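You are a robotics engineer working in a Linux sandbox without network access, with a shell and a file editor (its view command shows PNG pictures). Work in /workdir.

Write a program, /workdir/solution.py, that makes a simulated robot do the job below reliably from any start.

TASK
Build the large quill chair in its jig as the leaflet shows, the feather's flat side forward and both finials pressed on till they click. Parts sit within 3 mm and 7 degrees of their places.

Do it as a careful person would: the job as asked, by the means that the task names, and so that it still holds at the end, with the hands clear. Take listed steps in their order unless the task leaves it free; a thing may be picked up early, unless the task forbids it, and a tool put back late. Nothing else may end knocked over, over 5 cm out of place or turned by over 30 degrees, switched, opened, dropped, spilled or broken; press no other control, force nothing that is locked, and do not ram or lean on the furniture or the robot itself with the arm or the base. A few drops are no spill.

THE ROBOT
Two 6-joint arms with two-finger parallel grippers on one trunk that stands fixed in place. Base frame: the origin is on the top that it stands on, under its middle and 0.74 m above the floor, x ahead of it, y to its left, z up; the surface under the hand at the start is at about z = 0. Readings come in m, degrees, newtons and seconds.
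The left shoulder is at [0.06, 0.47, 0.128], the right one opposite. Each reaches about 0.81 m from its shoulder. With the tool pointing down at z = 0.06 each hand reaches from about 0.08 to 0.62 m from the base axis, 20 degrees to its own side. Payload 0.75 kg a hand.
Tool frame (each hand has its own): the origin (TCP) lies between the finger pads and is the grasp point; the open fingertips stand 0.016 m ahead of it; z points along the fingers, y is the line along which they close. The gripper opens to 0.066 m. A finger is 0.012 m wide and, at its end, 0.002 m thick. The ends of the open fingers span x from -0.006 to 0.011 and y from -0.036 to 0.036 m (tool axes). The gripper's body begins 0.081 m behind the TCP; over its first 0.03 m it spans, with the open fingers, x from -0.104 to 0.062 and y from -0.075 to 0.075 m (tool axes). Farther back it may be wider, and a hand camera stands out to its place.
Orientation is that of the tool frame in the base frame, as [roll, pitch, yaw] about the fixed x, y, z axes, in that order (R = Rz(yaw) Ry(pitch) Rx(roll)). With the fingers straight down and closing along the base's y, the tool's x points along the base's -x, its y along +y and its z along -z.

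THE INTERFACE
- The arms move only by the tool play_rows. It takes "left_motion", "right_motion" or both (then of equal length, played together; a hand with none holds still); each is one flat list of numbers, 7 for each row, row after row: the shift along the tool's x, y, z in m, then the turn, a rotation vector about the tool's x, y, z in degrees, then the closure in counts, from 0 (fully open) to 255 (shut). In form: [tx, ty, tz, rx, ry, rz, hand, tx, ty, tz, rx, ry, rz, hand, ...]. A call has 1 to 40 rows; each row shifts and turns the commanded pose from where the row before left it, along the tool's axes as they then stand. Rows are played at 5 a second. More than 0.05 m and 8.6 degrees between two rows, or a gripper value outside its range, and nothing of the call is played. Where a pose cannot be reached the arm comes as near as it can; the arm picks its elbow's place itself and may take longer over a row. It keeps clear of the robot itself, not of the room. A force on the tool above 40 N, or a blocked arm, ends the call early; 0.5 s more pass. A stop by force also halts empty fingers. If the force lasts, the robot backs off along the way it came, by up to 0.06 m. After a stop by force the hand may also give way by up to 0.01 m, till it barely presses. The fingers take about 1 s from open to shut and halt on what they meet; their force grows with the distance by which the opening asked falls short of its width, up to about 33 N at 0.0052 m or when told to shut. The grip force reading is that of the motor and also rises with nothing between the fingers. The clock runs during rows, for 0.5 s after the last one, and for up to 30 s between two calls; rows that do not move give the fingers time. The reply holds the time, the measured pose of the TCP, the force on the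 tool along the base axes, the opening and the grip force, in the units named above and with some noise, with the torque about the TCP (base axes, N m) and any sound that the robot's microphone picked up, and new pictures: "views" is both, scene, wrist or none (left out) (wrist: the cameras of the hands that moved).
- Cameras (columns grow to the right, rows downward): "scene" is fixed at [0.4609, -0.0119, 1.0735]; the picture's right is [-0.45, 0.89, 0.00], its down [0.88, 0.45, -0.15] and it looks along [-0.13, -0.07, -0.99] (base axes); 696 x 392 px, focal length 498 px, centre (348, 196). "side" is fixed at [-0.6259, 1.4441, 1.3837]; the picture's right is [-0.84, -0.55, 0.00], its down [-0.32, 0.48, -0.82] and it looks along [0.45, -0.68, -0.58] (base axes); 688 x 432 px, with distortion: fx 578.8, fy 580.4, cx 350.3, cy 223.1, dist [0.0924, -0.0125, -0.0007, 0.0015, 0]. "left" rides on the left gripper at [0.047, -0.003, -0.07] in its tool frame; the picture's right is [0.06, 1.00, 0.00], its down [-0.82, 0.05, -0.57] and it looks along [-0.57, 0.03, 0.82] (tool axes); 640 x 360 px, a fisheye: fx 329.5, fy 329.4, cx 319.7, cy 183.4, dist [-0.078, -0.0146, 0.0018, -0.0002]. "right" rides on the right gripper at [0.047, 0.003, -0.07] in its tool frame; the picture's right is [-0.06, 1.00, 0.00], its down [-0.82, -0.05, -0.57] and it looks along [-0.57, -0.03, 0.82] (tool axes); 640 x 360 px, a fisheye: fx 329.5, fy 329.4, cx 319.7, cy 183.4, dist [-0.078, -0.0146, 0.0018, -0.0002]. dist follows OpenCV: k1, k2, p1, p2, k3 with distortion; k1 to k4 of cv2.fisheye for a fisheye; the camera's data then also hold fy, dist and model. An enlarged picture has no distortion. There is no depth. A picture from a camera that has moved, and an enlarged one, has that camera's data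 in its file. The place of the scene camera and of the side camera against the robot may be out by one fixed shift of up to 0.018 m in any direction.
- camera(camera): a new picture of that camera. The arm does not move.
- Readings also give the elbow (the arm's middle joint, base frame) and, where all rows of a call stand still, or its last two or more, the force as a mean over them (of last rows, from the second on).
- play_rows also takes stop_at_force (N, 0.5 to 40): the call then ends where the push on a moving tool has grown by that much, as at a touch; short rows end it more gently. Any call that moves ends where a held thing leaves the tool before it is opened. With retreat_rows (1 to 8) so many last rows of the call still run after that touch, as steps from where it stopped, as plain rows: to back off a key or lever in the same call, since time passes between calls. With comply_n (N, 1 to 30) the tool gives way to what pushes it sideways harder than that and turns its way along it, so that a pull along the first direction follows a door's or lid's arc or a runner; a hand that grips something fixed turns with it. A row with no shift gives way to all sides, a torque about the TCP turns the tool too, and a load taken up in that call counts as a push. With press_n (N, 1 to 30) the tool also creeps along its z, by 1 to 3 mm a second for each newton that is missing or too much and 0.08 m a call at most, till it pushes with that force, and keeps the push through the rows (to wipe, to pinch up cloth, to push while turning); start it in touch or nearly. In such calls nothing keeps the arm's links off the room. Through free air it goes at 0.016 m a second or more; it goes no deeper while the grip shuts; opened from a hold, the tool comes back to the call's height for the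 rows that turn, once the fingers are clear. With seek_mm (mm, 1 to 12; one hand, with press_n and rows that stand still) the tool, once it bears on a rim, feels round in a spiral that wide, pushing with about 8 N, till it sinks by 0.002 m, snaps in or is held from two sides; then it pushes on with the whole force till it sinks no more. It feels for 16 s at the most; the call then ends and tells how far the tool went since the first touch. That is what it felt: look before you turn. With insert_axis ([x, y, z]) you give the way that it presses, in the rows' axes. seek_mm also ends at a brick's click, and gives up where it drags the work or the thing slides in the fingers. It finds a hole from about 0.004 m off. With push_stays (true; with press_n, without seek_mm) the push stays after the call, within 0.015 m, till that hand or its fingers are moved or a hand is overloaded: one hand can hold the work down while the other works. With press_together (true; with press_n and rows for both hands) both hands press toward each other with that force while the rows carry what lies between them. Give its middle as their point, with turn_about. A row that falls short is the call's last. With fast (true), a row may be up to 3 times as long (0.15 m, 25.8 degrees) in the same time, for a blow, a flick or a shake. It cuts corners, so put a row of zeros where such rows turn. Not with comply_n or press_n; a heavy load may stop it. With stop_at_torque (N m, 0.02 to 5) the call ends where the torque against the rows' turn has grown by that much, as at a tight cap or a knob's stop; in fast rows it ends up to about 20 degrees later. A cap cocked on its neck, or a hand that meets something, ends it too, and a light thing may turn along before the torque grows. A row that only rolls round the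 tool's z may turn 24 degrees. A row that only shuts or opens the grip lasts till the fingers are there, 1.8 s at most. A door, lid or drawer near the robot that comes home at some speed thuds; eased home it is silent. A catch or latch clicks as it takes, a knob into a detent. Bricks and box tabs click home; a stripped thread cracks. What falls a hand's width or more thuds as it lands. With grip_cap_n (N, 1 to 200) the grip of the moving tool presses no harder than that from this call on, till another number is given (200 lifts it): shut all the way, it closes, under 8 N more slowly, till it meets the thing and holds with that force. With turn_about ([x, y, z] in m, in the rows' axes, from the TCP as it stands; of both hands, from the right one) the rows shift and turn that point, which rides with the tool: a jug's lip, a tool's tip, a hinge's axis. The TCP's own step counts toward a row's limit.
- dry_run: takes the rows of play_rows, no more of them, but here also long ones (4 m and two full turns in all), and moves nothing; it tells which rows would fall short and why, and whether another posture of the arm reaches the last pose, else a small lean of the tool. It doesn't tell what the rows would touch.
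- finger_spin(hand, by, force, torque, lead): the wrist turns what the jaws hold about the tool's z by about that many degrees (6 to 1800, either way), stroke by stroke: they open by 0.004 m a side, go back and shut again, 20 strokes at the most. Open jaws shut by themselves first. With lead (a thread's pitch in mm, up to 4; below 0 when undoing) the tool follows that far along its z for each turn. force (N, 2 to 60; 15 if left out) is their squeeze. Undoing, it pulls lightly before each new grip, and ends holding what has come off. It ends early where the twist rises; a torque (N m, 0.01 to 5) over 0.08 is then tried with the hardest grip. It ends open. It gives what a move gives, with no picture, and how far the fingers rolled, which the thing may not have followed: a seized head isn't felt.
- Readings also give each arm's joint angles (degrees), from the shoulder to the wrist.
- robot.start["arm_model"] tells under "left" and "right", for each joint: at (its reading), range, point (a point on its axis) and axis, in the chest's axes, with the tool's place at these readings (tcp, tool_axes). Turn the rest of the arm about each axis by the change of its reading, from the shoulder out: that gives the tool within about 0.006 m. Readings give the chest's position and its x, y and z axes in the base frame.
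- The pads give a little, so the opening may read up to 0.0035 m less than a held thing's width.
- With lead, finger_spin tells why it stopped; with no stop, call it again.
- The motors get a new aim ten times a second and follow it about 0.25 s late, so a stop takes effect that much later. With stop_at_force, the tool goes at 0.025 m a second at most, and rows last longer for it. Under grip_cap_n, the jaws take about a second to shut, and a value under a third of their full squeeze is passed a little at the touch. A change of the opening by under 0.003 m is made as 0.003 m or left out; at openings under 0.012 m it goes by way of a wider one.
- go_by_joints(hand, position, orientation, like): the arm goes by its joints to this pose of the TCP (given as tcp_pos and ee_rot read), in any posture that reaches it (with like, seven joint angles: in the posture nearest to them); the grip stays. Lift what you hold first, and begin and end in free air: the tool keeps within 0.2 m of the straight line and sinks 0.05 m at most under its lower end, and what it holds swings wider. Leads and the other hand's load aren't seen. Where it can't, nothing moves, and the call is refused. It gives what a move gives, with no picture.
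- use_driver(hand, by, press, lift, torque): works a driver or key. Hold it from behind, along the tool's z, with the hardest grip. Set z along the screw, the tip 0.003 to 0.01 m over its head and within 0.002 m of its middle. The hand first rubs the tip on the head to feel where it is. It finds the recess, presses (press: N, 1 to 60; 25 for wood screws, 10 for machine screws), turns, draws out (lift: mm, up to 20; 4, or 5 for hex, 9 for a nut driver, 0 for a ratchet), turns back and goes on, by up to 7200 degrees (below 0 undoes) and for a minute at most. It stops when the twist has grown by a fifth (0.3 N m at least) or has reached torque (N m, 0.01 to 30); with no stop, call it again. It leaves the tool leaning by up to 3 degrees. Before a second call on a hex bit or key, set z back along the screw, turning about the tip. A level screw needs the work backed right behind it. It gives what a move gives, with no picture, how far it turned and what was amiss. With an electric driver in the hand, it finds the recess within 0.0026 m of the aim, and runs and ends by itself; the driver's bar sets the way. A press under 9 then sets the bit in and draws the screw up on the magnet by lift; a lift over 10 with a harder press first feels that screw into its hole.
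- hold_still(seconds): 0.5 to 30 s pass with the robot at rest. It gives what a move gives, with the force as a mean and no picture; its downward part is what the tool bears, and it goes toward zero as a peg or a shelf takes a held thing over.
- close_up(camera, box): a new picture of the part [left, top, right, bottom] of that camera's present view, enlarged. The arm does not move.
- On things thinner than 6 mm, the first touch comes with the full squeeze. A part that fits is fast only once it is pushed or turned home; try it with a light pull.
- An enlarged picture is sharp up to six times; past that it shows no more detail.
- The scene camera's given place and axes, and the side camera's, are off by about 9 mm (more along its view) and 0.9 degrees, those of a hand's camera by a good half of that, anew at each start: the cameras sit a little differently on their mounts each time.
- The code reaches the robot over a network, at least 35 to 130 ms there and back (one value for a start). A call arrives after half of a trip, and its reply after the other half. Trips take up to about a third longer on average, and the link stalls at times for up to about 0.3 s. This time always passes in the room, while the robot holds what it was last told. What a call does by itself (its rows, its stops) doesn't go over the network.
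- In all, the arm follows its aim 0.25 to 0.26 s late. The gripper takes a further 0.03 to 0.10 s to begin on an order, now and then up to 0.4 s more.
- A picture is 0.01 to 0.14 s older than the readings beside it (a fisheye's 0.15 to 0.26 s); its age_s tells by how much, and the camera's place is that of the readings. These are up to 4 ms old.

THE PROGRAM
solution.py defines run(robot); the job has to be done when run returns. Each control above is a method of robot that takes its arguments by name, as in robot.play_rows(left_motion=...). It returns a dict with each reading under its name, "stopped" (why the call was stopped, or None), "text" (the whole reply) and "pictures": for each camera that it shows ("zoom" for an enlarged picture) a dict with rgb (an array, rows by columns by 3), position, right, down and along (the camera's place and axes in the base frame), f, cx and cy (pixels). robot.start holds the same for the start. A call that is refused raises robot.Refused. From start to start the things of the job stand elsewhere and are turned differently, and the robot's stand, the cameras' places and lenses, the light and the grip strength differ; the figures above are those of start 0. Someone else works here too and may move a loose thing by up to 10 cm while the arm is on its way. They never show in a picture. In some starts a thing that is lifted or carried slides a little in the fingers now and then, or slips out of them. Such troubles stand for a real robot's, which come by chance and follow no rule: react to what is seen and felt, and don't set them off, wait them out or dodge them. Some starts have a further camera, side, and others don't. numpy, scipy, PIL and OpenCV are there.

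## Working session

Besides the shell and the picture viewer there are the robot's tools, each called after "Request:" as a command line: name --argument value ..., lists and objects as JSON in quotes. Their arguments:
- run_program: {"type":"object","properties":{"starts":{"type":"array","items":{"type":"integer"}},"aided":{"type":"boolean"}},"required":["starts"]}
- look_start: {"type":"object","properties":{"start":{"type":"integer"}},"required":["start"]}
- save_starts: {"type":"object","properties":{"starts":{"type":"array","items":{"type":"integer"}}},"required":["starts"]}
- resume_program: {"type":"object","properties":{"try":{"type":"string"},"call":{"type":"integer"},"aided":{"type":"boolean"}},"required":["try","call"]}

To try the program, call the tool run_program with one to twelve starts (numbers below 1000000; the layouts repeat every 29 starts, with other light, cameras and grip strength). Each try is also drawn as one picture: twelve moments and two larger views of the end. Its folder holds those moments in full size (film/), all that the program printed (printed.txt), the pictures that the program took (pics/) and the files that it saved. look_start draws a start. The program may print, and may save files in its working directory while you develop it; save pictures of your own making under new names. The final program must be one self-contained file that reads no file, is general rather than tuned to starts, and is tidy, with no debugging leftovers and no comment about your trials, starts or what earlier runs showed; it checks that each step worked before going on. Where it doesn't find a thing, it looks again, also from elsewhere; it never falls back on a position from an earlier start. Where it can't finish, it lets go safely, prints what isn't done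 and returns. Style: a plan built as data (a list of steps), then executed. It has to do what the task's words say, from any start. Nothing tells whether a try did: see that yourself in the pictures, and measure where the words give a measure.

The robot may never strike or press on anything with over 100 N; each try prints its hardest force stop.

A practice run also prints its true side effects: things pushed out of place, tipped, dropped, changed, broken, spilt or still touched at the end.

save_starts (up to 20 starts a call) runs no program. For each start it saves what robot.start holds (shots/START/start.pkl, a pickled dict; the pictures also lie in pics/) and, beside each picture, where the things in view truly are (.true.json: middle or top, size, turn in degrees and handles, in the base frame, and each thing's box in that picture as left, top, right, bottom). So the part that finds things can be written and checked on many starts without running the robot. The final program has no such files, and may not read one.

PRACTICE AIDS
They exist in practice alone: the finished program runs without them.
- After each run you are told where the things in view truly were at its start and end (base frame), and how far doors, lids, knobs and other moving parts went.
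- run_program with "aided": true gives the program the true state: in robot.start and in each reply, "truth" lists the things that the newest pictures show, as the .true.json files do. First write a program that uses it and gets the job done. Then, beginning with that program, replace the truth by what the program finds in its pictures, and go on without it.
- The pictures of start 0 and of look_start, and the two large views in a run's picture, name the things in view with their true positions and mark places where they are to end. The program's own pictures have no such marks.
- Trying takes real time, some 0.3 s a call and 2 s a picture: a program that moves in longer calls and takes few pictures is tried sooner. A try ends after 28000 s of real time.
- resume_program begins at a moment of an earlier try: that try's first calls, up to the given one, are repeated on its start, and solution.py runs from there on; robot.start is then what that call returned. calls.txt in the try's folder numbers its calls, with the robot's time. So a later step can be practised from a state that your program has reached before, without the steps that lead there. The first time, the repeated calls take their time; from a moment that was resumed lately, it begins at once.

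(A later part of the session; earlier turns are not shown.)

View /workdir/runs/058_start640037/film.png

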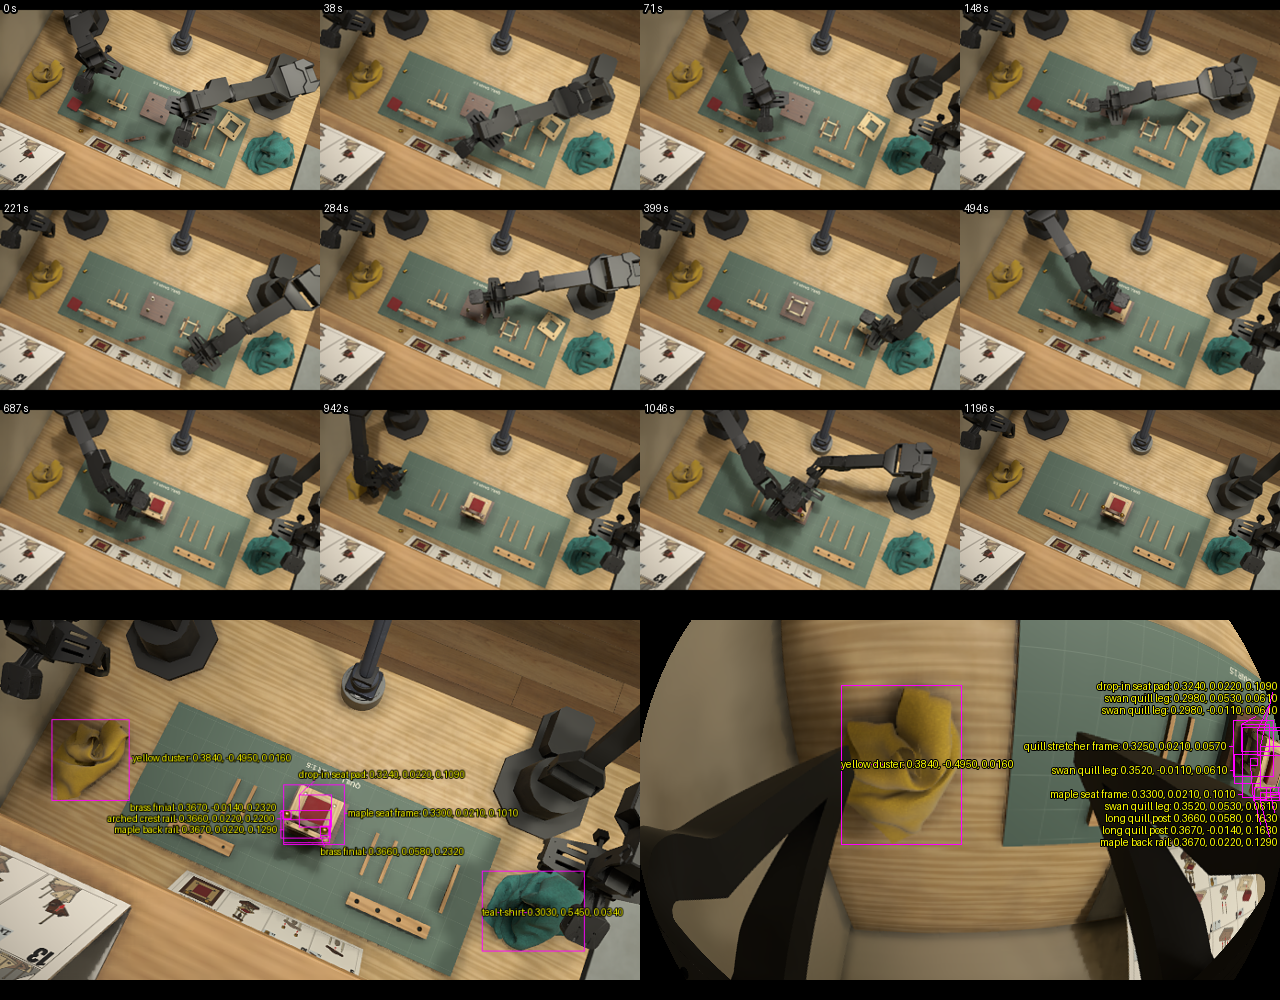

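```bash
cd /workdir/dev; cat p1_geom.py p4_parts.py
```

```text
"""Builds the quill chair in its jig.

The hand cameras fit models of the mat and of the kit to the edges in their pictures. That tells where the hands
truly are, where each part lies and how it sits in the fingers. PLAN, at the end, lists the leaflet's steps.
"""
import collections
import functools
import itertools

import cv2
import numpy as np
from scipy.spatial.distance import cdist
from scipy.spatial.transform import Rotation

DEG = np.pi / 180
X, Y, Z = np.eye(3)
RANDOM = np.random.default_rng(0)


# ---------------------------------------------------------------- poses (millimetres, radians)

def rot(axis, angle):
    x, y, z = axis
    k = np.array([[0, -z, y], [z, 0, -x], [-y, x, 0]])
    return np.eye(3) + np.sin(angle) * k + (1 - np.cos(angle)) * k @ k


def pose(p=(0, 0, 0), r=np.eye(3)):
    t = np.eye(4)
    t[:3, :3], t[:3, 3] = r, p
    return t


def flat(x, y, z, yaw=0.0):
    return pose((x, y, z), rot(Z, yaw))


def lifted(place, height):
    return pose((0, 0, height)) @ place


def backed(tool, distance):
    return tool @ pose((0, 0, -distance))


def inv(t):
    return pose(-t[:3, :3].T @ t[:3, 3], t[:3, :3].T)


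def apply(t, points):
    return np.asarray(points, float) @ t[:3, :3].T + t[:3, 3]


def turn_of(r):
    return Rotation.from_matrix(r).as_rotvec()


def from_twist(v):
    return pose(v[:3], Rotation.from_rotvec(v[3:]).as_matrix())


def to_twist(t):
    return np.r_[t[:3, 3], turn_of(t[:3, :3])]


def carry(t):
    """The matrix that turns a small move, given in the frame that t places, into one in the outer frame."""
    r = t[:3, :3]
    return np.block([[r, np.cross(t[:3, 3], r.T).T], [np.zeros((3, 3)), r]])


def camera_of(picture):
    u, _, vt = np.linalg.svd(np.array([picture[k] for k in ("right", "down", "along")], float).T)
    return pose(1000 * np.array(picture["position"]), u @ vt)


def unit(v):
    v = np.asarray(v, float)
    return v / np.maximum(np.linalg.norm(v, axis=-1, keepdims=True), 1e-9)


def norm(v):
    return float(np.linalg.norm(v))


def yaw_of(t):
    return np.arctan2(t[1, 0], t[0, 0])


def lean_of(t):
    return np.arccos(np.clip(t[2, 2], -1, 1))


def wrap(angle, period=2 * np.pi):
    return (angle + period / 2) % period - period / 2


def spread(shift, turn):
    """A diagonal covariance of a pose from deviations in mm and degrees."""
    return np.diag(np.r_[np.ones(3) * shift, np.ones(3) * turn * DEG] ** 2)


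# ---------------------------------------------------------------- shapes

class Shape:
    """The edges by which a thing is seen and the solids by which it hides or blocks others."""

    SKIN = 0.25

    def __init__(self, step=0.6):
        self.step = step
        self.samples = np.zeros((0, 13))
        self.boxes, self.rods, self.balls = [], [], []

    def _add(self, points, tangents, ridge=0, mouth=(0, 0, 0, 0, 0, 0)):
        extra = np.tile(np.r_[ridge, mouth], (len(points), 1))
        self.samples = np.vstack([self.samples, np.hstack([points, tangents, extra])])

    def line(self, a, b, ridge=0):
        a, b = np.array(a, float), np.array(b, float)
        n = max(2, int(norm(b - a) / self.step + 0.37))
        s = (np.arange(n)[:, None] + 0.5) / n
        self._add(a + s * (b - a), np.tile((b - a) / n, (n, 1)), ridge)

    def circle(self, centre, radius, **more):
        n = int(2 * np.pi * radius / self.step + 0.37)
        a = np.arange(n) * 2 * np.pi / n
        out = np.c_[np.cos(a), np.sin(a), 0 * a]
        self._add(np.array(centre) + radius * out, np.cross(Z, out) * 2 * np.pi * radius / n, **more)

    def hole(self, x, y, z, rim, bore, side=1):
        """A countersunk hole in a face at height z that looks up (side 1) or down (side -1)."""
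        self.circle((x, y, z), rim)
        self.circle((x, y, z - side * (rim - bore)), bore, mouth=(x, y, z, rim, side, 0))

    def frame(self, lo, hi):
        ends = np.array([lo, hi], float)
        for k in range(3):
            for i in (0, 1):
                for j in (0, 1):
                    a = np.zeros(3)
                    a[(k + 1) % 3], a[(k + 2) % 3] = ends[i, (k + 1) % 3], ends[j, (k + 2) % 3]
                    self.line(a + np.eye(3)[k] * lo[k], a + np.eye(3)[k] * hi[k])

    def box(self, lo, hi, edges=True):
        self.boxes.append(np.array([lo, hi], float))
        if edges:
            self.frame(lo, hi)

    def rod(self, a, b, radius, edges=True):
        self.rods.append((np.array(a, float), np.array(b, float), radius, edges))

    def drum(self, z0, z1, radius, rims=(0, 1), at=(0, 0)):
        self.rod((*at, z0), (*at, z1), radius)
        for k in rims:
            self.circle((*at, (z0, z1)[k]), radius)

    def outline(self, eye):
        """Edge points, their spacing vectors, line widths, and where their sight lines begin."""
        s = self.samples
        p, start, ok = s[:, :3], s[:, :3].copy(), np.ones(len(s), bool)
        sunk = s[:, 10] > 0
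        if sunk.any():
            m, ray = s[sunk], eye - p[sunk]
            k = (m[:, 9] - m[:, 2]) / (ray[:, 2] + 1e-9)
            start[sunk] = m[:, :3] + ray * k[:, None]
            ok[sunk] = (k > 0) & (np.linalg.norm(start[sunk] - m[:, 7:10], axis=1) < m[:, 10] - 0.2)
        parts = [(p, s[:, 3:6])]
        for a, b, radius, edges in self.rods:
            if edges:
                axis = unit(b - a)
                to = eye - a - axis * ((eye - a) @ axis)
                c = min(radius / max(norm(to), 1e-6), 1.0)
                n = max(2, int(norm(b - a) / self.step + 0.37))
                along = a + (np.arange(n)[:, None] + 0.5) / n * (b - a)
                for side in (1, -1):
                    out = unit(to) * c + side * np.sqrt(1 - c * c) * np.cross(axis, unit(to))
                    parts.append((along + radius * out, np.tile((b - a) / n, (n, 1))))
        for centre, radius in self.balls:
            to = unit(eye - centre)
            c = min(radius / norm(eye - centre), 1.0)
            u = unit(np.cross(to, (0.3, 0.5, 0.81)))
            a = np.arange(72)[:, None] * 5 * DEG
            out = np.cos(a) * u + np.sin(a) * np.cross(to, u)
            parts.append((centre + radius * (to * c + np.sqrt(1 - c * c) * out),
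                          np.cross(to, out) * radius * 5 * DEG))
        p, t = np.vstack([q[0] for q in parts]), np.vstack([q[1] for q in parts])
        more = len(p) - len(s)
        return (p, t, np.r_[s[:, 6], np.zeros(more)], np.vstack([start, p[len(s):]]),
                np.r_[ok, np.ones(more, bool)])

    def hides(self, points, eye, skin=SKIN):
        """Which of the sight lines from the points to the eye pass through a solid."""
        d = eye - points
        hit = np.zeros(len(points), bool)
        for lo, hi in self.boxes:
            t0, t1 = (lo + skin - points) / (d + 1e-12), (hi - skin - points) / (d + 1e-12)
            hit |= np.maximum(np.minimum(t0, t1).max(1), 0) < np.minimum(np.maximum(t0, t1).min(1), 1)
        for a, b, radius, _ in self.rods:
            axis = unit(b - a)
            h, dh = (points - a) @ axis, d @ axis + 1e-12
            o, e = points - a - h[:, None] * axis, d - dh[:, None] * axis
            ee, oe = (e * e).sum(1) + 1e-12, (o * e).sum(1)
            root = np.sqrt(np.maximum(oe * oe - ee * ((o * o).sum(1) - (radius - skin) ** 2), 0))
            t0, t1 = (skin - h) / dh, (norm(b - a) - skin - h) / dh
            hit |= (np.maximum(np.maximum((-oe - root) / ee, np.minimum(t0, t1)), 0)
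                    < np.minimum(np.minimum((-oe + root) / ee, np.maximum(t0, t1)), 1))
        for centre, radius in self.balls:
            k = np.clip(((centre - points) * d).sum(1) / (d * d).sum(1), 0, 1)
            hit |= np.linalg.norm(points + k[:, None] * d - centre, axis=1) < radius - skin
        return hit

    def gap(self, points):
        """The distance of each point from the nearest solid, negative inside."""
        best = np.full(len(points), 1e3)
        for lo, hi in self.boxes:
            q = np.abs(points - (lo + hi) / 2) - (hi - lo) / 2
            best = np.minimum(best, np.linalg.norm(np.maximum(q, 0), axis=1) + np.minimum(q.max(1), 0))
        for a, b, radius, _ in self.rods:
            axis = unit(b - a)
            o = points - (a + b) / 2
            h = o @ axis
            q = np.c_[np.linalg.norm(o - h[:, None] * axis, axis=1) - radius, np.abs(h) - norm(b - a) / 2]
            best = np.minimum(best, np.linalg.norm(np.maximum(q, 0), axis=1) + np.minimum(q.max(1), 0))
        for centre, radius in self.balls:
            best = np.minimum(best, np.linalg.norm(points - centre, axis=1) - radius)
        return best


# ---------------------------------------------------------------- the kit
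# The mat's frame: origin under its middle on the table, x away from the robot, y to the left.
# A part's frame: origin in its underside, z up and x to the chair's back as it is built in.

MAT = 10.0
LEG_HOLES = [(27, -32), (-27, -32), (27, 32), (-27, 32)]
POST_HOLES = [(42, 36), (42, -36)]
VANE = [(3, 33), (10, 36), (14.5, 39.5), (17, 46), (17.8, 55), (17.7, 61), (16.3, 70), (12.5, 76), (9, 79), (0, 82.5),
        (-4, 81), (-8.5, 74.5), (-10.3, 69), (-11.6, 56), (-11.7, 49), (-10.8, 43), (-9, 38.5), (-5, 35)]


def board_shape():
    s = Shape(2.0)
    s.box((-160, -400, -20), (160, 400, MAT), edges=False)
    corners = [(x * 159.7, y * 399.7, MAT + 0.25) for x, y in ((1, 1), (1, -1), (-1, -1), (-1, 1))]
    for a, b in zip(corners, np.roll(corners, 1, 0)):
        s.line(a, b)
    for x in np.arange(-150, 151, 50) - 0.4:
        s.line((x, -395, MAT + 0.25), (x, 395, MAT + 0.25), ridge=1)
    for y in np.arange(-350, 351, 50) - 0.4:
        s.line((-155, y, MAT + 0.25), (155, y, MAT + 0.25), ridge=1)
    s.box((81, 136, MAT + 0.25), (109, 320, 28))
    s.box((91, -288, MAT + 0.25), (119, -136, 22))
    for front, back, sides in ((-66, 46, (259, 331)), (-60, 40, (143, 187)), (-48, 38, (-190, -150))):
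        for y in sides:
            s.box((front, y - 3.95, MAT + 0.25), (back, y + 3.95, 18))
    return s


def room_shape():
    """The table, the walls, the shelf, the leaning leaflet and the cloths beside the mat."""
    s = Shape()
    s.box((-900, -1200, -99), (900, 1200, 0), edges=False)
    s.box((330, -1200, 0), (900, 1200, 900), edges=False)
    s.box((120, -1200, 560), (900, 1200, 900), edges=False)
    for z in range(0, 290, 20):
        s.box((182 + 0.48 * z, -220, z), (330, 305, z + 20), edges=False)
    s.box((-150, 470, 0), (40, 640, 65), edges=False)
    s.box((-60, -580, 0), (160, -490, 30), edges=False)
    return s


def part_shape(kind):
    s = Shape(0.5)
    if kind == "jig":
        s.box((-55, -60, 0.25), (55, 60, 26))
        for x, y in LEG_HOLES:
            s.hole(x, y, 26, 5.92, 4.74)
    elif kind == "leg":
        s.drum(1, 32.5, 4.48, rims=(0,))
        s.drum(32.5, 35, 7), s.drum(35, 78, 4.48), s.drum(78, 86, 3, rims=(0,)), s.circle((0, 0, 87), 2)
    elif kind == "post":
        s.drum(1, 9, 3, rims=(0,)), s.drum(9, 12, 6.32), s.drum(14, 25.5, 4.48, rims=(0,))
        s.rod((0, 0, 11), (0, 0, 14), 4.8, edges=False)
        s.drum(25.5, 28, 7), s.drum(28, 113, 4.48), s.drum(113, 132, 3, rims=(0,)), s.circle((0, 0, 133), 2)
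    elif kind == "stretcher":
        for x, y in LEG_HOLES:
            s.drum(0, 9, 8.87, at=(x, y)), s.hole(x, y, 9, 6.3, 4.84)
        for k in (1, -1):
            s.rod((27 * k, -24, 4.5), (27 * k, 24, 4.5), 4), s.rod((-19, 32 * k, 4.5), (19, 32 * k, 4.5), 4)
    elif kind == "seat":
        s.frame((-41, -48, 0), (51, 48, 10)), s.frame((-22, -22, 0), (22, 22, 10))
        for lo, hi in (((-41, -48), (-22, 48)), ((22, -48), (51, 48)), ((-41, -48), (51, -22)), ((-41, 22), (51, 48))):
            s.box((*lo, 0), (*hi, 10), edges=False)
        for x, y in LEG_HOLES + POST_HOLES:
            s.hole(x, y, 10, 4.2, 3.25)
    elif kind == "pad":
        s.box((-21.2, -21.2, 0), (21.2, 21.2, 7))
        s.box((-26, -22.5, 9.5), (26, 22.5, 14.5), edges=False)
        s.box((-22.5, -26, 9.5), (22.5, 26, 14.5), edges=False)
        s.box((-22.5, -22.5, 6), (22.5, 22.5, 18), edges=False)
        corners = 22.5 * np.array([(1, 1), (1, -1), (-1, -1), (-1, 1)])
        for a, b in zip(corners, np.roll(corners, 1, 0)):
            s.rod((*a, 9.5), (*b, 9.5), 3.5), s.rod((*a, 14.5), (*b, 14.5), 3.5), s.rod((*a, 9.5), (*a, 14.5), 3.5)
    elif kind == "rail":
        s.box((-8, -46, 0), (8, 46, 9))
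        s.hole(0, 0, 9, 4.4, 3.25), s.hole(0, 36, 9, 5.95, 4.8), s.hole(0, -36, 9, 5.95, 4.8)
    elif kind == "crest":
        s.box((-6.5, -46, 0), (6.5, 46, 12))
        s.box((-5, -26, 11), (5, 26, 15), edges=False), s.box((-5, -17, 11), (5, 17, 20), edges=False)
        s.hole(0, 36, 12, 4.1, 3.25), s.hole(0, -36, 12, 4.1, 3.25)
    elif kind == "feather":
        s.drum(1, 9, 3, rims=(0,)), s.drum(9, 23, 4.95, rims=(0,))
        s.box((-0.6, -11.7, 33), (0.6, 17.8, 82.5), edges=False)
        for x, a, b in ((x, a, b) for x in (0.4, -0.4) for a, b in zip(VANE, VANE[1:])):
            s.line((x, *a), (x, *b))
    elif kind == "finial":
        s.drum(0, 8, 6.44), s.circle((0, 0, 0), 4.1)
        s.balls.append((np.array([0, 0, 12.8]), 7.43))
    return s


# Per kind: how often it looks the same in one turn about z; its colour against the mat's (log of red to
# green, of green to blue and of brightness; for glossy wood also under glare) with the leeway; and where
# it may be gripped (point, direction of the gripped stretch in degrees, width, leans of the tool in
# degrees, drawback and, for a grip end to end, the tool's roll).
IVORY, MAPLE = ((0.28, 0.13, 0.2), (0.12, 0.12, 0.8)), ((0.29, 0.19, 0.35), (0.1, 0.1, 0.6))
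BRASS, RED = ((0.5, 0.95, -0.6), (0.17, 0.35, 0.9)), ((1.05, -0.1, -0.45), (0.35, 0.25, 0.8))
WALNUT = (0.51, 0.2, -0.6), (0.36, 0.0, -0.1), (0.1, 0.12, 0.6)
FLAT, STEEP = range(-40, 51, 10), range(20, 71, 5)
KINDS = {
    "jig": (2, WALNUT, []),
    "leg": (24, IVORY, [((0, 0, z), 0, 9, STEEP, 0) for z in (49, 56, 63)]),
    "post": (24, IVORY, [((0, 0, z), 0, 9, STEEP, 0) for z in (42, 49, 56)]),
    "stretcher": (2, IVORY, [((0, y, 4.5), 0, 8, FLAT, 0) for y in (32, -32)]
                  + [((x, 0, 4.5), 90, 8, FLAT, 0) for x in (27, -27)]),
    "seat": (1, MAPLE, [((x, 0, 6), a, w, FLAT, 0) for x, w in ((-31.5, 19), (36.5, 29)) for a in (90, -90)]
             + [((0, y, 6), a, 26, FLAT, 0) for y in (35, -35) for a in (0, 180)]),
    "pad": (4, RED, [((0, 0, 13), 0, 52, FLAT, 0)]),
    "rail": (2, MAPLE, [((0, y, 5), 90, 16, FLAT, (y / 10) ** 2) for y in (0, 14, -14, 34, -34)]),
    "crest": (2, WALNUT, [((0, y, 7), 90, 13, FLAT, (y / 10) ** 2) for y in (0, 14, -14, 34, -34)]),
    "feather": (1, BRASS, [((0, 0, 20), a, 10, STEEP[2:], 0) for a in range(-30, 31, 10)]),
    "finial": (24, BRASS, [((0, 0, 12.6), 0, 15, range(30, 91, 10), 0), ((0, 0, 12.6), 0, 15, range(-90, -40, 10), 4)]
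               + [((0, 0, 10.1), 0, 20.2, [90], 2, roll) for roll in (90, -90)]),
}
RODS = "leg", "post", "feather"
# How the round parts lie when loose: their tilt in degrees and the height of their origin.
LYING = {"finial": (85, 6.5), "leg": (89, 6), "post": (91, 7), "feather": (90, 5)}


class Part(Body):
    """A part of the kit; its pose is None while it is not known. It has strayed once it may have left its
    first place, is mounted while it rests on the chair, and keeps the pose from which it was taken as its origin."""

    def __init__(self, kind, place=None, cov=None):
        super().__init__(kind, part_shape(kind), place, cov)
        self.turns, self.colour, self.handles = KINDS[kind]
        self.strayed = self.mounted = self.clicked = False
        self.anchor, self.origin, self.tries, self.mishaps = None, None, 0, 0
        points = np.vstack([self.shape.outline(500 * eye)[0] for eye in (X, Y, Z)]
                           + [grid(*np.linspace(lo, hi, 5).T) for lo, hi in self.shape.boxes])
        self.hull = points[np.unique(np.rint(points / 5), axis=0, return_index=True)[1]]
        lo, hi = points.min(0), points.max(0)
        self.middle = (lo + hi) / 2
        self.radius = np.linalg.norm(self.hull - self.middle, axis=1).max()
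        inner = self.middle + grid(*[np.arange(-(n // 3), n // 3 + 1) * 1.5 for n in hi - lo])
        inner = inner[self.shape.gap(inner) < -3.1]
        if kind in ("stretcher", "feather"):
            inner = inner[np.abs(inner[:, :2]).min(1) < 16] if kind == "stretcher" else inner[inner[:, 2] < 23]
        self.cores = inner[np.random.default_rng(0).permutation(len(inner))[:24]]
        tilt, height = LYING.get(kind, (0, 0))
        self.rest = pose((0, 0, height) - rot(Y, tilt * DEG) @ self.middle * (1, 1, 0), rot(Y, tilt * DEG))

    def centre(self):
        return apply(self.pose, self.middle)

    def twins(self, place):
        """The poses that cannot be told from this one."""
        return [place @ flat(0, 0, 0, 2 * np.pi * k / self.turns) for k in range(self.turns)]
```

```bash
cd /workdir/dev; cat p3_see.py
```

```text
# ---------------------------------------------------------------- seeing

class Body:
    """A thing with its believed pose: in the mat's frame, or in the camera's while it rides along."""

    def __init__(self, name, shape, place, cov=None, rides=False):
        self.name, self.shape, self.pose, self.cov, self.rides = name, shape, place, cov, rides
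        self.seen = self.matched = 0

    def share(self):
        """The part of its edges that the latest fit found in the picture."""
        return self.matched / (self.seen + 2)


def sample(image, points):
    p = np.asarray(points, np.float32)
    rows = p.reshape(len(p), -1, 2)
    out = [cv2.remap(image, rows[i:i + 30000, :, 0], rows[i:i + 30000, :, 1], cv2.INTER_LINEAR,
                     borderMode=cv2.BORDER_REPLICATE) for i in range(0, len(rows), 30000)]
    return np.concatenate(out).reshape(p.shape[:-1] + image.shape[2:])


class View:
    """An undistorted picture, its gradients, and the believed pose of its camera."""

    def __init__(self, picture, place=np.eye(4), cov=spread(1, 1)):
        self.f, self.centre = picture["f"], np.array([picture["cx"], picture["cy"]]) - 0.5
        self.rgb = np.asarray(picture["rgb"], np.float32)
        self.size = np.array(self.rgb.shape[1::-1])
        self.picture, self.given = picture, camera_of(picture)
        self.pose, self.cov, self.zoom = place, cov, max(1.0, self.f / 420) ** 0.55
        self.smooth = cv2.GaussianBlur(self.rgb, (0, 0), 1.0)
        r, g, b = cv2.split(self.smooth)
        mixed = cv2.merge([(r + g + b) / 3, 1.2 * (r - g), 0.5 * (g - b)])
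        self.grey = np.ascontiguousarray(mixed[..., 0])
        self.gx, self.gy = (cv2.Sobel(mixed, cv2.CV_32F, i, 1 - i, scale=1 / 8) for i in (1, 0))
        self.noise = float(np.percentile(np.sqrt((self.gx ** 2 + self.gy ** 2).sum(2)), 35)) + 0.05
        self.blocked = np.zeros(self.rgb.shape[:2], np.uint8)
        self.maps = {}

    def project(self, points):
        return points[..., :2] / np.maximum(points[..., 2:], 1.0) * self.f + self.centre

    def inside(self, uv, border=4):
        return ((uv > border) & (uv < self.size - 1 - border)).all(-1)

    def covered(self, points):
        """The share of the points (camera's frame) that lie outside the picture or behind the fingers."""
        u, v = np.clip(self.project(points) + 1.5, 0, self.size + 1).astype(int).T
        return float(np.pad(self.blocked, 1, constant_values=1)[v, u].mean())

    def silhouette(self, points):
        """A mask of the convex outline of points in the camera's frame."""
        mask, uv = np.zeros_like(self.blocked), np.clip(self.project(points[points[:, 2] > 10]), -2e4, 2e4)
        return cv2.fillConvexPoly(mask, cv2.convexHull(uv.astype(np.int32)), 1) if len(uv) > 2 else mask

    def relative(self, body):
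        return body.pose if body.rides else inv(self.pose) @ body.pose

    def edges(self, body, others, spacing=6.0):
        """The body's visible edge points (own frame) with their directions and line widths."""
        to_cam = self.relative(body)
        p, t, ridge, start, ok = body.shape.outline(inv(to_cam)[:3, 3])
        c = apply(to_cam, p)
        uv = self.project(c)
        length = np.linalg.norm(self.project(apply(to_cam, p + t)) - uv, axis=1)
        run = np.floor(np.cumsum(np.minimum(length, spacing) / (spacing * (1 + ridge))))
        ok = ok & (c[:, 2] > 15) & self.inside(uv) & (np.diff(run, prepend=0) > 0)
        keep = np.flatnonzero(ok)
        keep = keep[self.blocked[uv[keep, 1].astype(int), uv[keep, 0].astype(int)] == 0]
        for other in others:
            if len(keep):
                back = inv(self.relative(other))
                skin = -0.5 if body.name == "mat" and other is not body else Shape.SKIN
                keep = keep[~other.shape.hides(apply(back @ to_cam, start[keep]), back[:3, 3], skin)]
        return p[keep], t[keep], ridge[keep], keep

    def response(self, uv, normal, width, reach):
        """How much the picture looks like an edge (or a thin pale line) along each normal."""
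        steps = np.arange(-reach - 1, reach + 2)
        along = np.c_[-normal[:, 1], normal[:, 0]]
        line = uv[:, None] + steps[:, None] * normal[:, None]
        out = np.zeros(line.shape[:2])
        k = width == 0
        if k.any():
            gx, gy = (sum(sample(g, line[k] + s * along[k, None]) for s in (-2, 0, 2)) / 3
                      for g in (self.gx, self.gy))
            nx, ny = normal[k, 0, None, None], normal[k, 1, None, None]
            out[k] = (np.linalg.norm(gx * nx + gy * ny, axis=2)
                      - 0.7 * np.linalg.norm(gy * nx - gx * ny, axis=2))
        k = ~k
        if k.any():
            side = (width[k, None] * normal[k])[:, None]
            a, mid, b = (sum(sample(self.grey, line[k] + o * side + s * along[k, None])
                             for s in (-6, -3, 0, 3, 6)) / 5 for o in (-1, 0, 1))
            out[k] = 0.9 * (mid - (a + b) / 2 - 0.4 * np.abs(a - b))
        return np.maximum(out, 0)

    def match(self, body, marks, reach):
        """For each edge point: its normal, the nearest good edge in the picture, and its weight."""
        p, t, ridge = marks[:3]
        to_cam = self.relative(body)
        c = apply(to_cam, p)
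        uv = self.project(c)
        along = unit(self.project(apply(to_cam, p + 0.2 * t)) - uv)
        normal = np.c_[along[:, 1], -along[:, 0]]
        width = np.where(ridge > 0, np.maximum(2.5, 1.3 * self.f / np.maximum(c[:, 2], 15)), 0)
        g = self.response(uv, normal, width, reach)
        mid = g[:, 1:-1]
        floor = 1.5 * self.noise + 0.006 * sample(self.grey, uv[:, None])
        strength = mid ** 2 / (mid ** 2 + (1.5 * floor) ** 2) * (mid > 0.7 * floor)
        steps = np.arange(-reach, reach + 1)
        score = strength * (mid / (mid.max(1, keepdims=True) + 1e-6)) ** 0.3
        score = score * ((mid >= g[:, :-2]) & (mid > g[:, 2:])) * np.exp(-(steps / (reach + 0.5)) ** 2)
        best, rows = score.argmax(1), np.arange(len(p))
        a, b, c = g[rows, best], g[rows, best + 1], g[rows, best + 2]
        shift = steps[best] + np.clip(0.5 * (a - c) / np.minimum(a - 2 * b + c, -1e-6), -0.5, 0.5)
        return normal, uv + shift[:, None] * normal, strength[rows, best] * (score[rows, best] > 0)

    def slopes(self, body, p, normal, found):
        """Each point's distance from its edge, and how that changes with the camera and the body."""
        to_cam = self.relative(body)
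        c = apply(to_cam, p)
        z = np.maximum(c[:, 2:], 15)
        g = np.c_[normal, -(normal * c[:, :2] / z).sum(1)] * self.f / z
        own = g @ to_cam[:3, :3]
        miss = ((found - self.project(c)) * normal).sum(1)
        return miss, -np.c_[g, np.cross(c, g)] * (not body.rides), np.c_[own, np.cross(p, own)]


def fit(views, bodies, used, free, reaches=(9, 6, 4, 2)):
    """Move the views' common camera and the free bodies, within their beliefs, till the used
    bodies' edges lie on those in the pictures."""
    items = [views[0]] + list(free)
    priors = [(item.pose.copy(), np.linalg.inv(item.cov)) for item in items]
    n = 6 * len(items)
    for reach in reaches:
        pairs = []
        for view in views if reach < 9 else views[:1]:
            view.pose = views[0].pose
            for body in used:
                marks = view.edges(body, bodies)
                if len(marks[0]):
                    pairs.append((view, body, marks[0], *view.match(body, marks, int(reach * view.zoom))))
        for _ in range(4):
            h, g = np.zeros((n, n)), np.zeros(n)
            for k, (item, (start, info)) in enumerate(zip(items, priors)):
                span = slice(6 * k, 6 * k + 6)
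                h[span, span] = info
                g[span] = -info @ to_twist(inv(start) @ item.pose)
            for body in used:
                body.seen = body.matched = 0
            for view, body, p, normal, found, strength in pairs:
                view.pose = views[0].pose
                miss, by_camera, by_body = view.slopes(body, p, normal, found)
                j = np.zeros((len(p), n))
                j[:, :6] = by_camera
                if body in free:
                    k = items.index(body)
                    j[:, 6 * k:6 * k + 6] = by_body
                off = miss / view.zoom
                w = strength / (1 + (off / (0.45 * reach)) ** 2) ** 2 / ((1.2 + 0.1 * reach) * view.zoom) ** 2
                h += j.T @ (j * w[:, None])
                g += j.T @ (w * miss)
                body.seen += len(p)
                body.matched += float(np.sum(np.minimum(2 * strength, 1) / (1 + (off / 1.3) ** 4)))
            step = np.linalg.solve(h, g)
            for k, item in enumerate(items):
                item.pose = item.pose @ from_twist(step[6 * k:6 * k + 6])
    cov = np.linalg.inv(h)
    for k, item in enumerate(items):
        item.cov = cov[6 * k:6 * k + 6, 6 * k:6 * k + 6]
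    for view in views:
        view.pose = views[0].pose


def edge_maps(view, blur):
    """Per edge direction, how much more of such an edge lies near each pixel than is usual around it."""
    if blur not in view.maps:
        floor = 2.5 * view.noise + 0.012 * view.grey
        disc = cv2.getStructuringElement(cv2.MORPH_ELLIPSE, (2 * blur + 1,) * 2)
        maps = []
        for a in np.arange(8) * np.pi / 8:
            c, s = np.float32(np.cos(a)), np.float32(np.sin(a))
            g = np.maximum(np.sqrt(((c * view.gx + s * view.gy) ** 2).sum(2))
                           - 1.2 * np.sqrt(((c * view.gy - s * view.gx) ** 2).sum(2)), 0)
            g = cv2.GaussianBlur(cv2.dilate(g / (g + 2 * floor), disc), (0, 0), 0.5 * blur + 0.3)
            maps.append(np.pad(g - 0.7 * cv2.blur(g, (10 * blur + 11,) * 2), 1))
        view.maps[blur] = np.array(maps)
    return view.maps[blur]


def rate(view, p, t, places, blur, masked=True):
    """The mean edge evidence for the points p with directions t at each of many poses in the camera's frame."""
    maps, scores = edge_maps(view, blur), []
    for i in range(0, len(places), 2000):
        m = places[i:i + 2000].astype(np.float32)
        c = p.astype(np.float32) @ m[:, :3, :3].transpose(0, 2, 1) + m[:, None, :3, 3]
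        d = t.astype(np.float32) @ m[:, :3, :3].transpose(0, 2, 1)
        z = np.maximum(c[..., 2], 1)
        x, y = c[..., 0] / z, c[..., 1] / z
        turn = np.arctan2(d[..., 0] - x * d[..., 2], y * d[..., 2] - d[..., 1])
        u, v = (np.clip(k * view.f + o + 1.5, 0, n + 1).astype(int) for k, o, n in zip((x, y), view.centre, view.size))
        value = maps[np.rint(turn * 8 / np.pi).astype(int) % 8, v, u]
        if masked:
            value = value * (np.pad(view.blocked, 1)[v, u] == 0)
        scores.append(value.mean(1))
    return np.concatenate(scores)


def grid(*axes):
    return np.stack(np.meshgrid(*axes, indexing="ij"), -1).reshape(-1, len(axes))


def from_twists(v):
    t = np.tile(np.eye(4), (len(v), 1, 1))
    t[:, :3, :3], t[:, :3, 3] = Rotation.from_rotvec(v[:, 3:]).as_matrix(), v[:, :3]
    return t


def peaks(scores, where, apart, count):
    """The best few places that differ from each other by more than apart in some coordinate."""
    scores, best = scores.copy(), []
    while len(best) < count and scores.max() > -1:
        best.append(int(scores.argmax()))
        scores[(np.abs(where - where[best[-1]]) <= apart).all(1)] = -9
    return best


def swivel(view, bodies, used, angle):
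    """Camera poses, turned by up to the angle, from which the used bodies fit the picture best."""
    p, t = [], []
    for body in used:
        a, b, ridge, _ = view.edges(body, bodies, 8)
        to_cam = view.relative(body)
        p.append(apply(to_cam, a[ridge == 0]))
        t.append(b[ridge == 0] @ to_cam[:3, :3].T)
    p, t = np.vstack(p), np.vstack(t)
    if len(p) < 20:
        return []
    thin = slice(None, None, len(p) // 300 + 1)
    step = max(angle / 11, 3 / view.f)
    side = np.arange(-angle, angle + 1e-6, step)
    turns = grid(side, side, side[::2])
    moves = from_twists(np.c_[0 * turns, turns])
    scores = rate(view, p[thin], t[thin], moves, int(np.clip(step * view.f * 0.7, 2, 8)))
    return [view.pose @ inv(moves[k]) for k in peaks(scores, turns, 3.1 * step, 3)]


def finger_section(back):
    """The corners of one finger's cross-section, so far behind its tip, for a shut gripper."""
    return [(x, y, 16 - back) for x in (-1.4 - 0.363 * back, 8.8 + 0.195 * back)
            for y in (0.1 * back, 1.5 + 0.457 * back)]


def both_fingers(points, width):
    return [(np.array(points, float) + (0, width / 2, 0)) * (1, side, 1) for side in (1, -1)]


def block_fingers(view, eye, width):
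    """Mark the part of the picture that the fingers cover."""
    view.blocked[:] = 0
    for piece in (finger_section(0) + finger_section(64), grid((-26, 28), (7, 34), (-42, -62))):
        for corners in both_fingers(piece, width):
            uv = np.clip(view.project(apply(inv(eye), corners)), -2e4, 2e4)
            cv2.fillConvexPoly(view.blocked, cv2.convexHull(uv.astype(np.int32)), 1)
    view.blocked = cv2.dilate(view.blocked, np.ones((2 * int(2 + view.f / 200) + 1,) * 2))


def sight_fingers(views, mount, width):
    """The camera's true pose in the tool's frame, from the dark outlines of the open fingers."""
    tip, root, shape = finger_section(0), finger_section(40), Shape(1.0)
    for a, b, c, d, e in both_fingers([root[0], tip[0], tip[2], tip[3], root[3]], width):
        shape.line(a, b), shape.line(b, c), shape.line(d, e)
    steps = np.arange(-14, 14.1, 1.0)
    places = inv(mount) @ from_twists(grid(steps, steps, steps, [0], [0], [0]))
    p, t = shape.samples[::5, :3], shape.samples[::5, 3:6]
    a, b = (views[0].project(x @ places[:, :3, :3].transpose(0, 2, 1) + places[:, None, :3, 3]) for x in (p, p + t))
    normal = unit(b - a)[..., ::-1] * (4, -4) * np.sign(p[:, 1:2])
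    light = np.mean([np.log(view.grey + 8) for view in views], 0)
    contrast = np.clip(sample(light, a + normal) - sample(light, a - normal), -0.8, 0.8).mean(1)
    fingers = Body("fingers", shape, places[np.abs(contrast).argmax()], spread(3, 0.6), rides=True)
    for view in views:
        fit([view], [], [fingers], [fingers], (6, 4, 2))
    return inv(fingers.pose), fingers.share()
```

```bash
cd /workdir/runs; ls 058_start640037 | grep -v "^v[0-9]" ; ls 058_start640037/film | head -30; tail -22 058_start640037/log.txt | cut -c1-160
```

```text
calls.txt
film
film.png
log.txt
pics
printed.txt
solution.py
state_0.pkl
state_1.pkl
state_10.pkl
state_11.pkl
state_12.pkl
state_13.pkl
state_2.pkl
state_3.pkl
state_4.pkl
state_5.pkl
state_6.pkl
state_7.pkl
state_8.pkl
state_9.pkl
00_0s.png
01_38s.png
02_71s.png
03_148s.png
04_221s.png
05_284s.png
06_399s.png
07_494s.png
08_687s.png
09_942s.png
10_1046s.png
11_1196s.png
    grip 66 width 66.00
  look#565 r ok  4219/4651 d [ 0.4  0.6 -0. ] 
  look#569 l ok  2257/2506 d [ 0.6  1.  -0.5] 
   meas sits feather 0.76/169 d [ 0.1  0.1  0.2 -0.7 -0.4 -2.4] at [  7.1   1.6 124.9] ax [-0.4  0.7] yaw -2.2 v116 
  sits True [ 0.1  0.1  0.2 -0.7 -0.4 -2.4] sd 0.4
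== 99 review [] call 569 t 1188 cpu 238
    rear right leg [-0.2 -0.3  0.3 -0.1  0.2 -0. ] 0/0 False
    front right leg [ 0.  -0.4  0.5 -0.2  0.  -0. ] 4/5 False
    rear left leg [ 0.1  0.1  0.6 -0.3 -0.2  0. ] 15/15 False
    front left leg [ 0.1  0.7  0.8 -0.1 -0.1  0. ] 0/0 False
    stretcher [ 0.1 -0.4 -0.4 -0.7 -0.2 -0.1] 0/0 False
    seat [-0.1  0.5 -0.8  0.  -0.1  0.2] 221/245 False
    pad [-0.4  0.5  0.  -0.2 -0.2 -0.1] 148/182 False
    left post [-0.2  0.3  0.3 -0.2 -0.2 -0.1] 246/275 False
    right post [ 0.   0.2  0.3  0.  -0.2  0. ] 156/186 False
    back rail [ 0.4  0.1 -0.2 -0.1 -1.  -0. ] 342/367 False
    feather [ 0.1  0.1  0.2 -0.7 -0.4 -2.4] 130/169 False
    crest [ 0.5 -0.1 -0.1 -0.  -1.5 -0.1] 204/245 False
    first finial [-0.5  0.1  0.6  0.6  0.   0.1] 86/99 True
    second finial [-0.3  1.   0.2  1.4 -0.6  0.6] 19/28 True
PRINT The chair is built.
end call 571 t 1195.50 cpu 238.91
```

```bash
cd /workdir/dev; cat p[1-7]*.py > ../solution.py; cp ../solution.py /workdir/final_v1.py; cd ..; python -m py_compile solution.py; wc solution.py; grep -n -B3 -A1 "^# -------------------------------------------------------" solution.py | grep -v "^--$" | head -70 | cut -c1-100; grep -n "open(\|pickle\|imwrite\|truth\|print(" solution.py
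```

```text
  2124  14115 108716 solution.py
17-RANDOM = np.random.default_rng(0)
18-
19-
20:# ---------------------------------------------------------------- poses (millimetres, radians)
21-
100-    return np.diag(np.r_[np.ones(3) * shift, np.ones(3) * turn * DEG] ** 2)
101-
102-
103:# ---------------------------------------------------------------- shapes
104-
227-        return best
228-
229-
230:# ---------------------------------------------------------------- the arms
231-
523-        return self.call("close_up", camera=self.hand, box=box)["pictures"]["zoom"]
524-
525-
526:# ---------------------------------------------------------------- seeing
527-
810-    return inv(fingers.pose), fingers.share()
811-
812-
813:# ---------------------------------------------------------------- the kit
814-# The mat's frame: origin under its middle on the table, x away from the robot, y to the left.
961-        return [place @ flat(0, 0, 0, 2 * np.pi * k / self.turns) for k in range(self.turns)]
962-
963-
964:# ---------------------------------------------------------------- the bench: what is where
965-
1404-            + (max(0, 32 - pitch) / 14) ** 2 + (max(0, pitch - 105) / 14) ** 2)
1405-
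1406-
1407:# ---------------------------------------------------------------- handling parts
1408-
2083-        raise Trouble(f"the {self.part.name} does not go in")
2084-
2085-
2086:# ---------------------------------------------------------------- the plan
2087-
1129:                print(f"Not parked: {trouble}.")
1858:                    print(f"{step.name}: {trouble}")
1951:                print(f"{step.name}: {trouble}")
2121:        print(f"Stopped: {trouble}.")
2123:    print("Not done: " + ", ".join(undone) + "." if undone else "The chair is built.")
```

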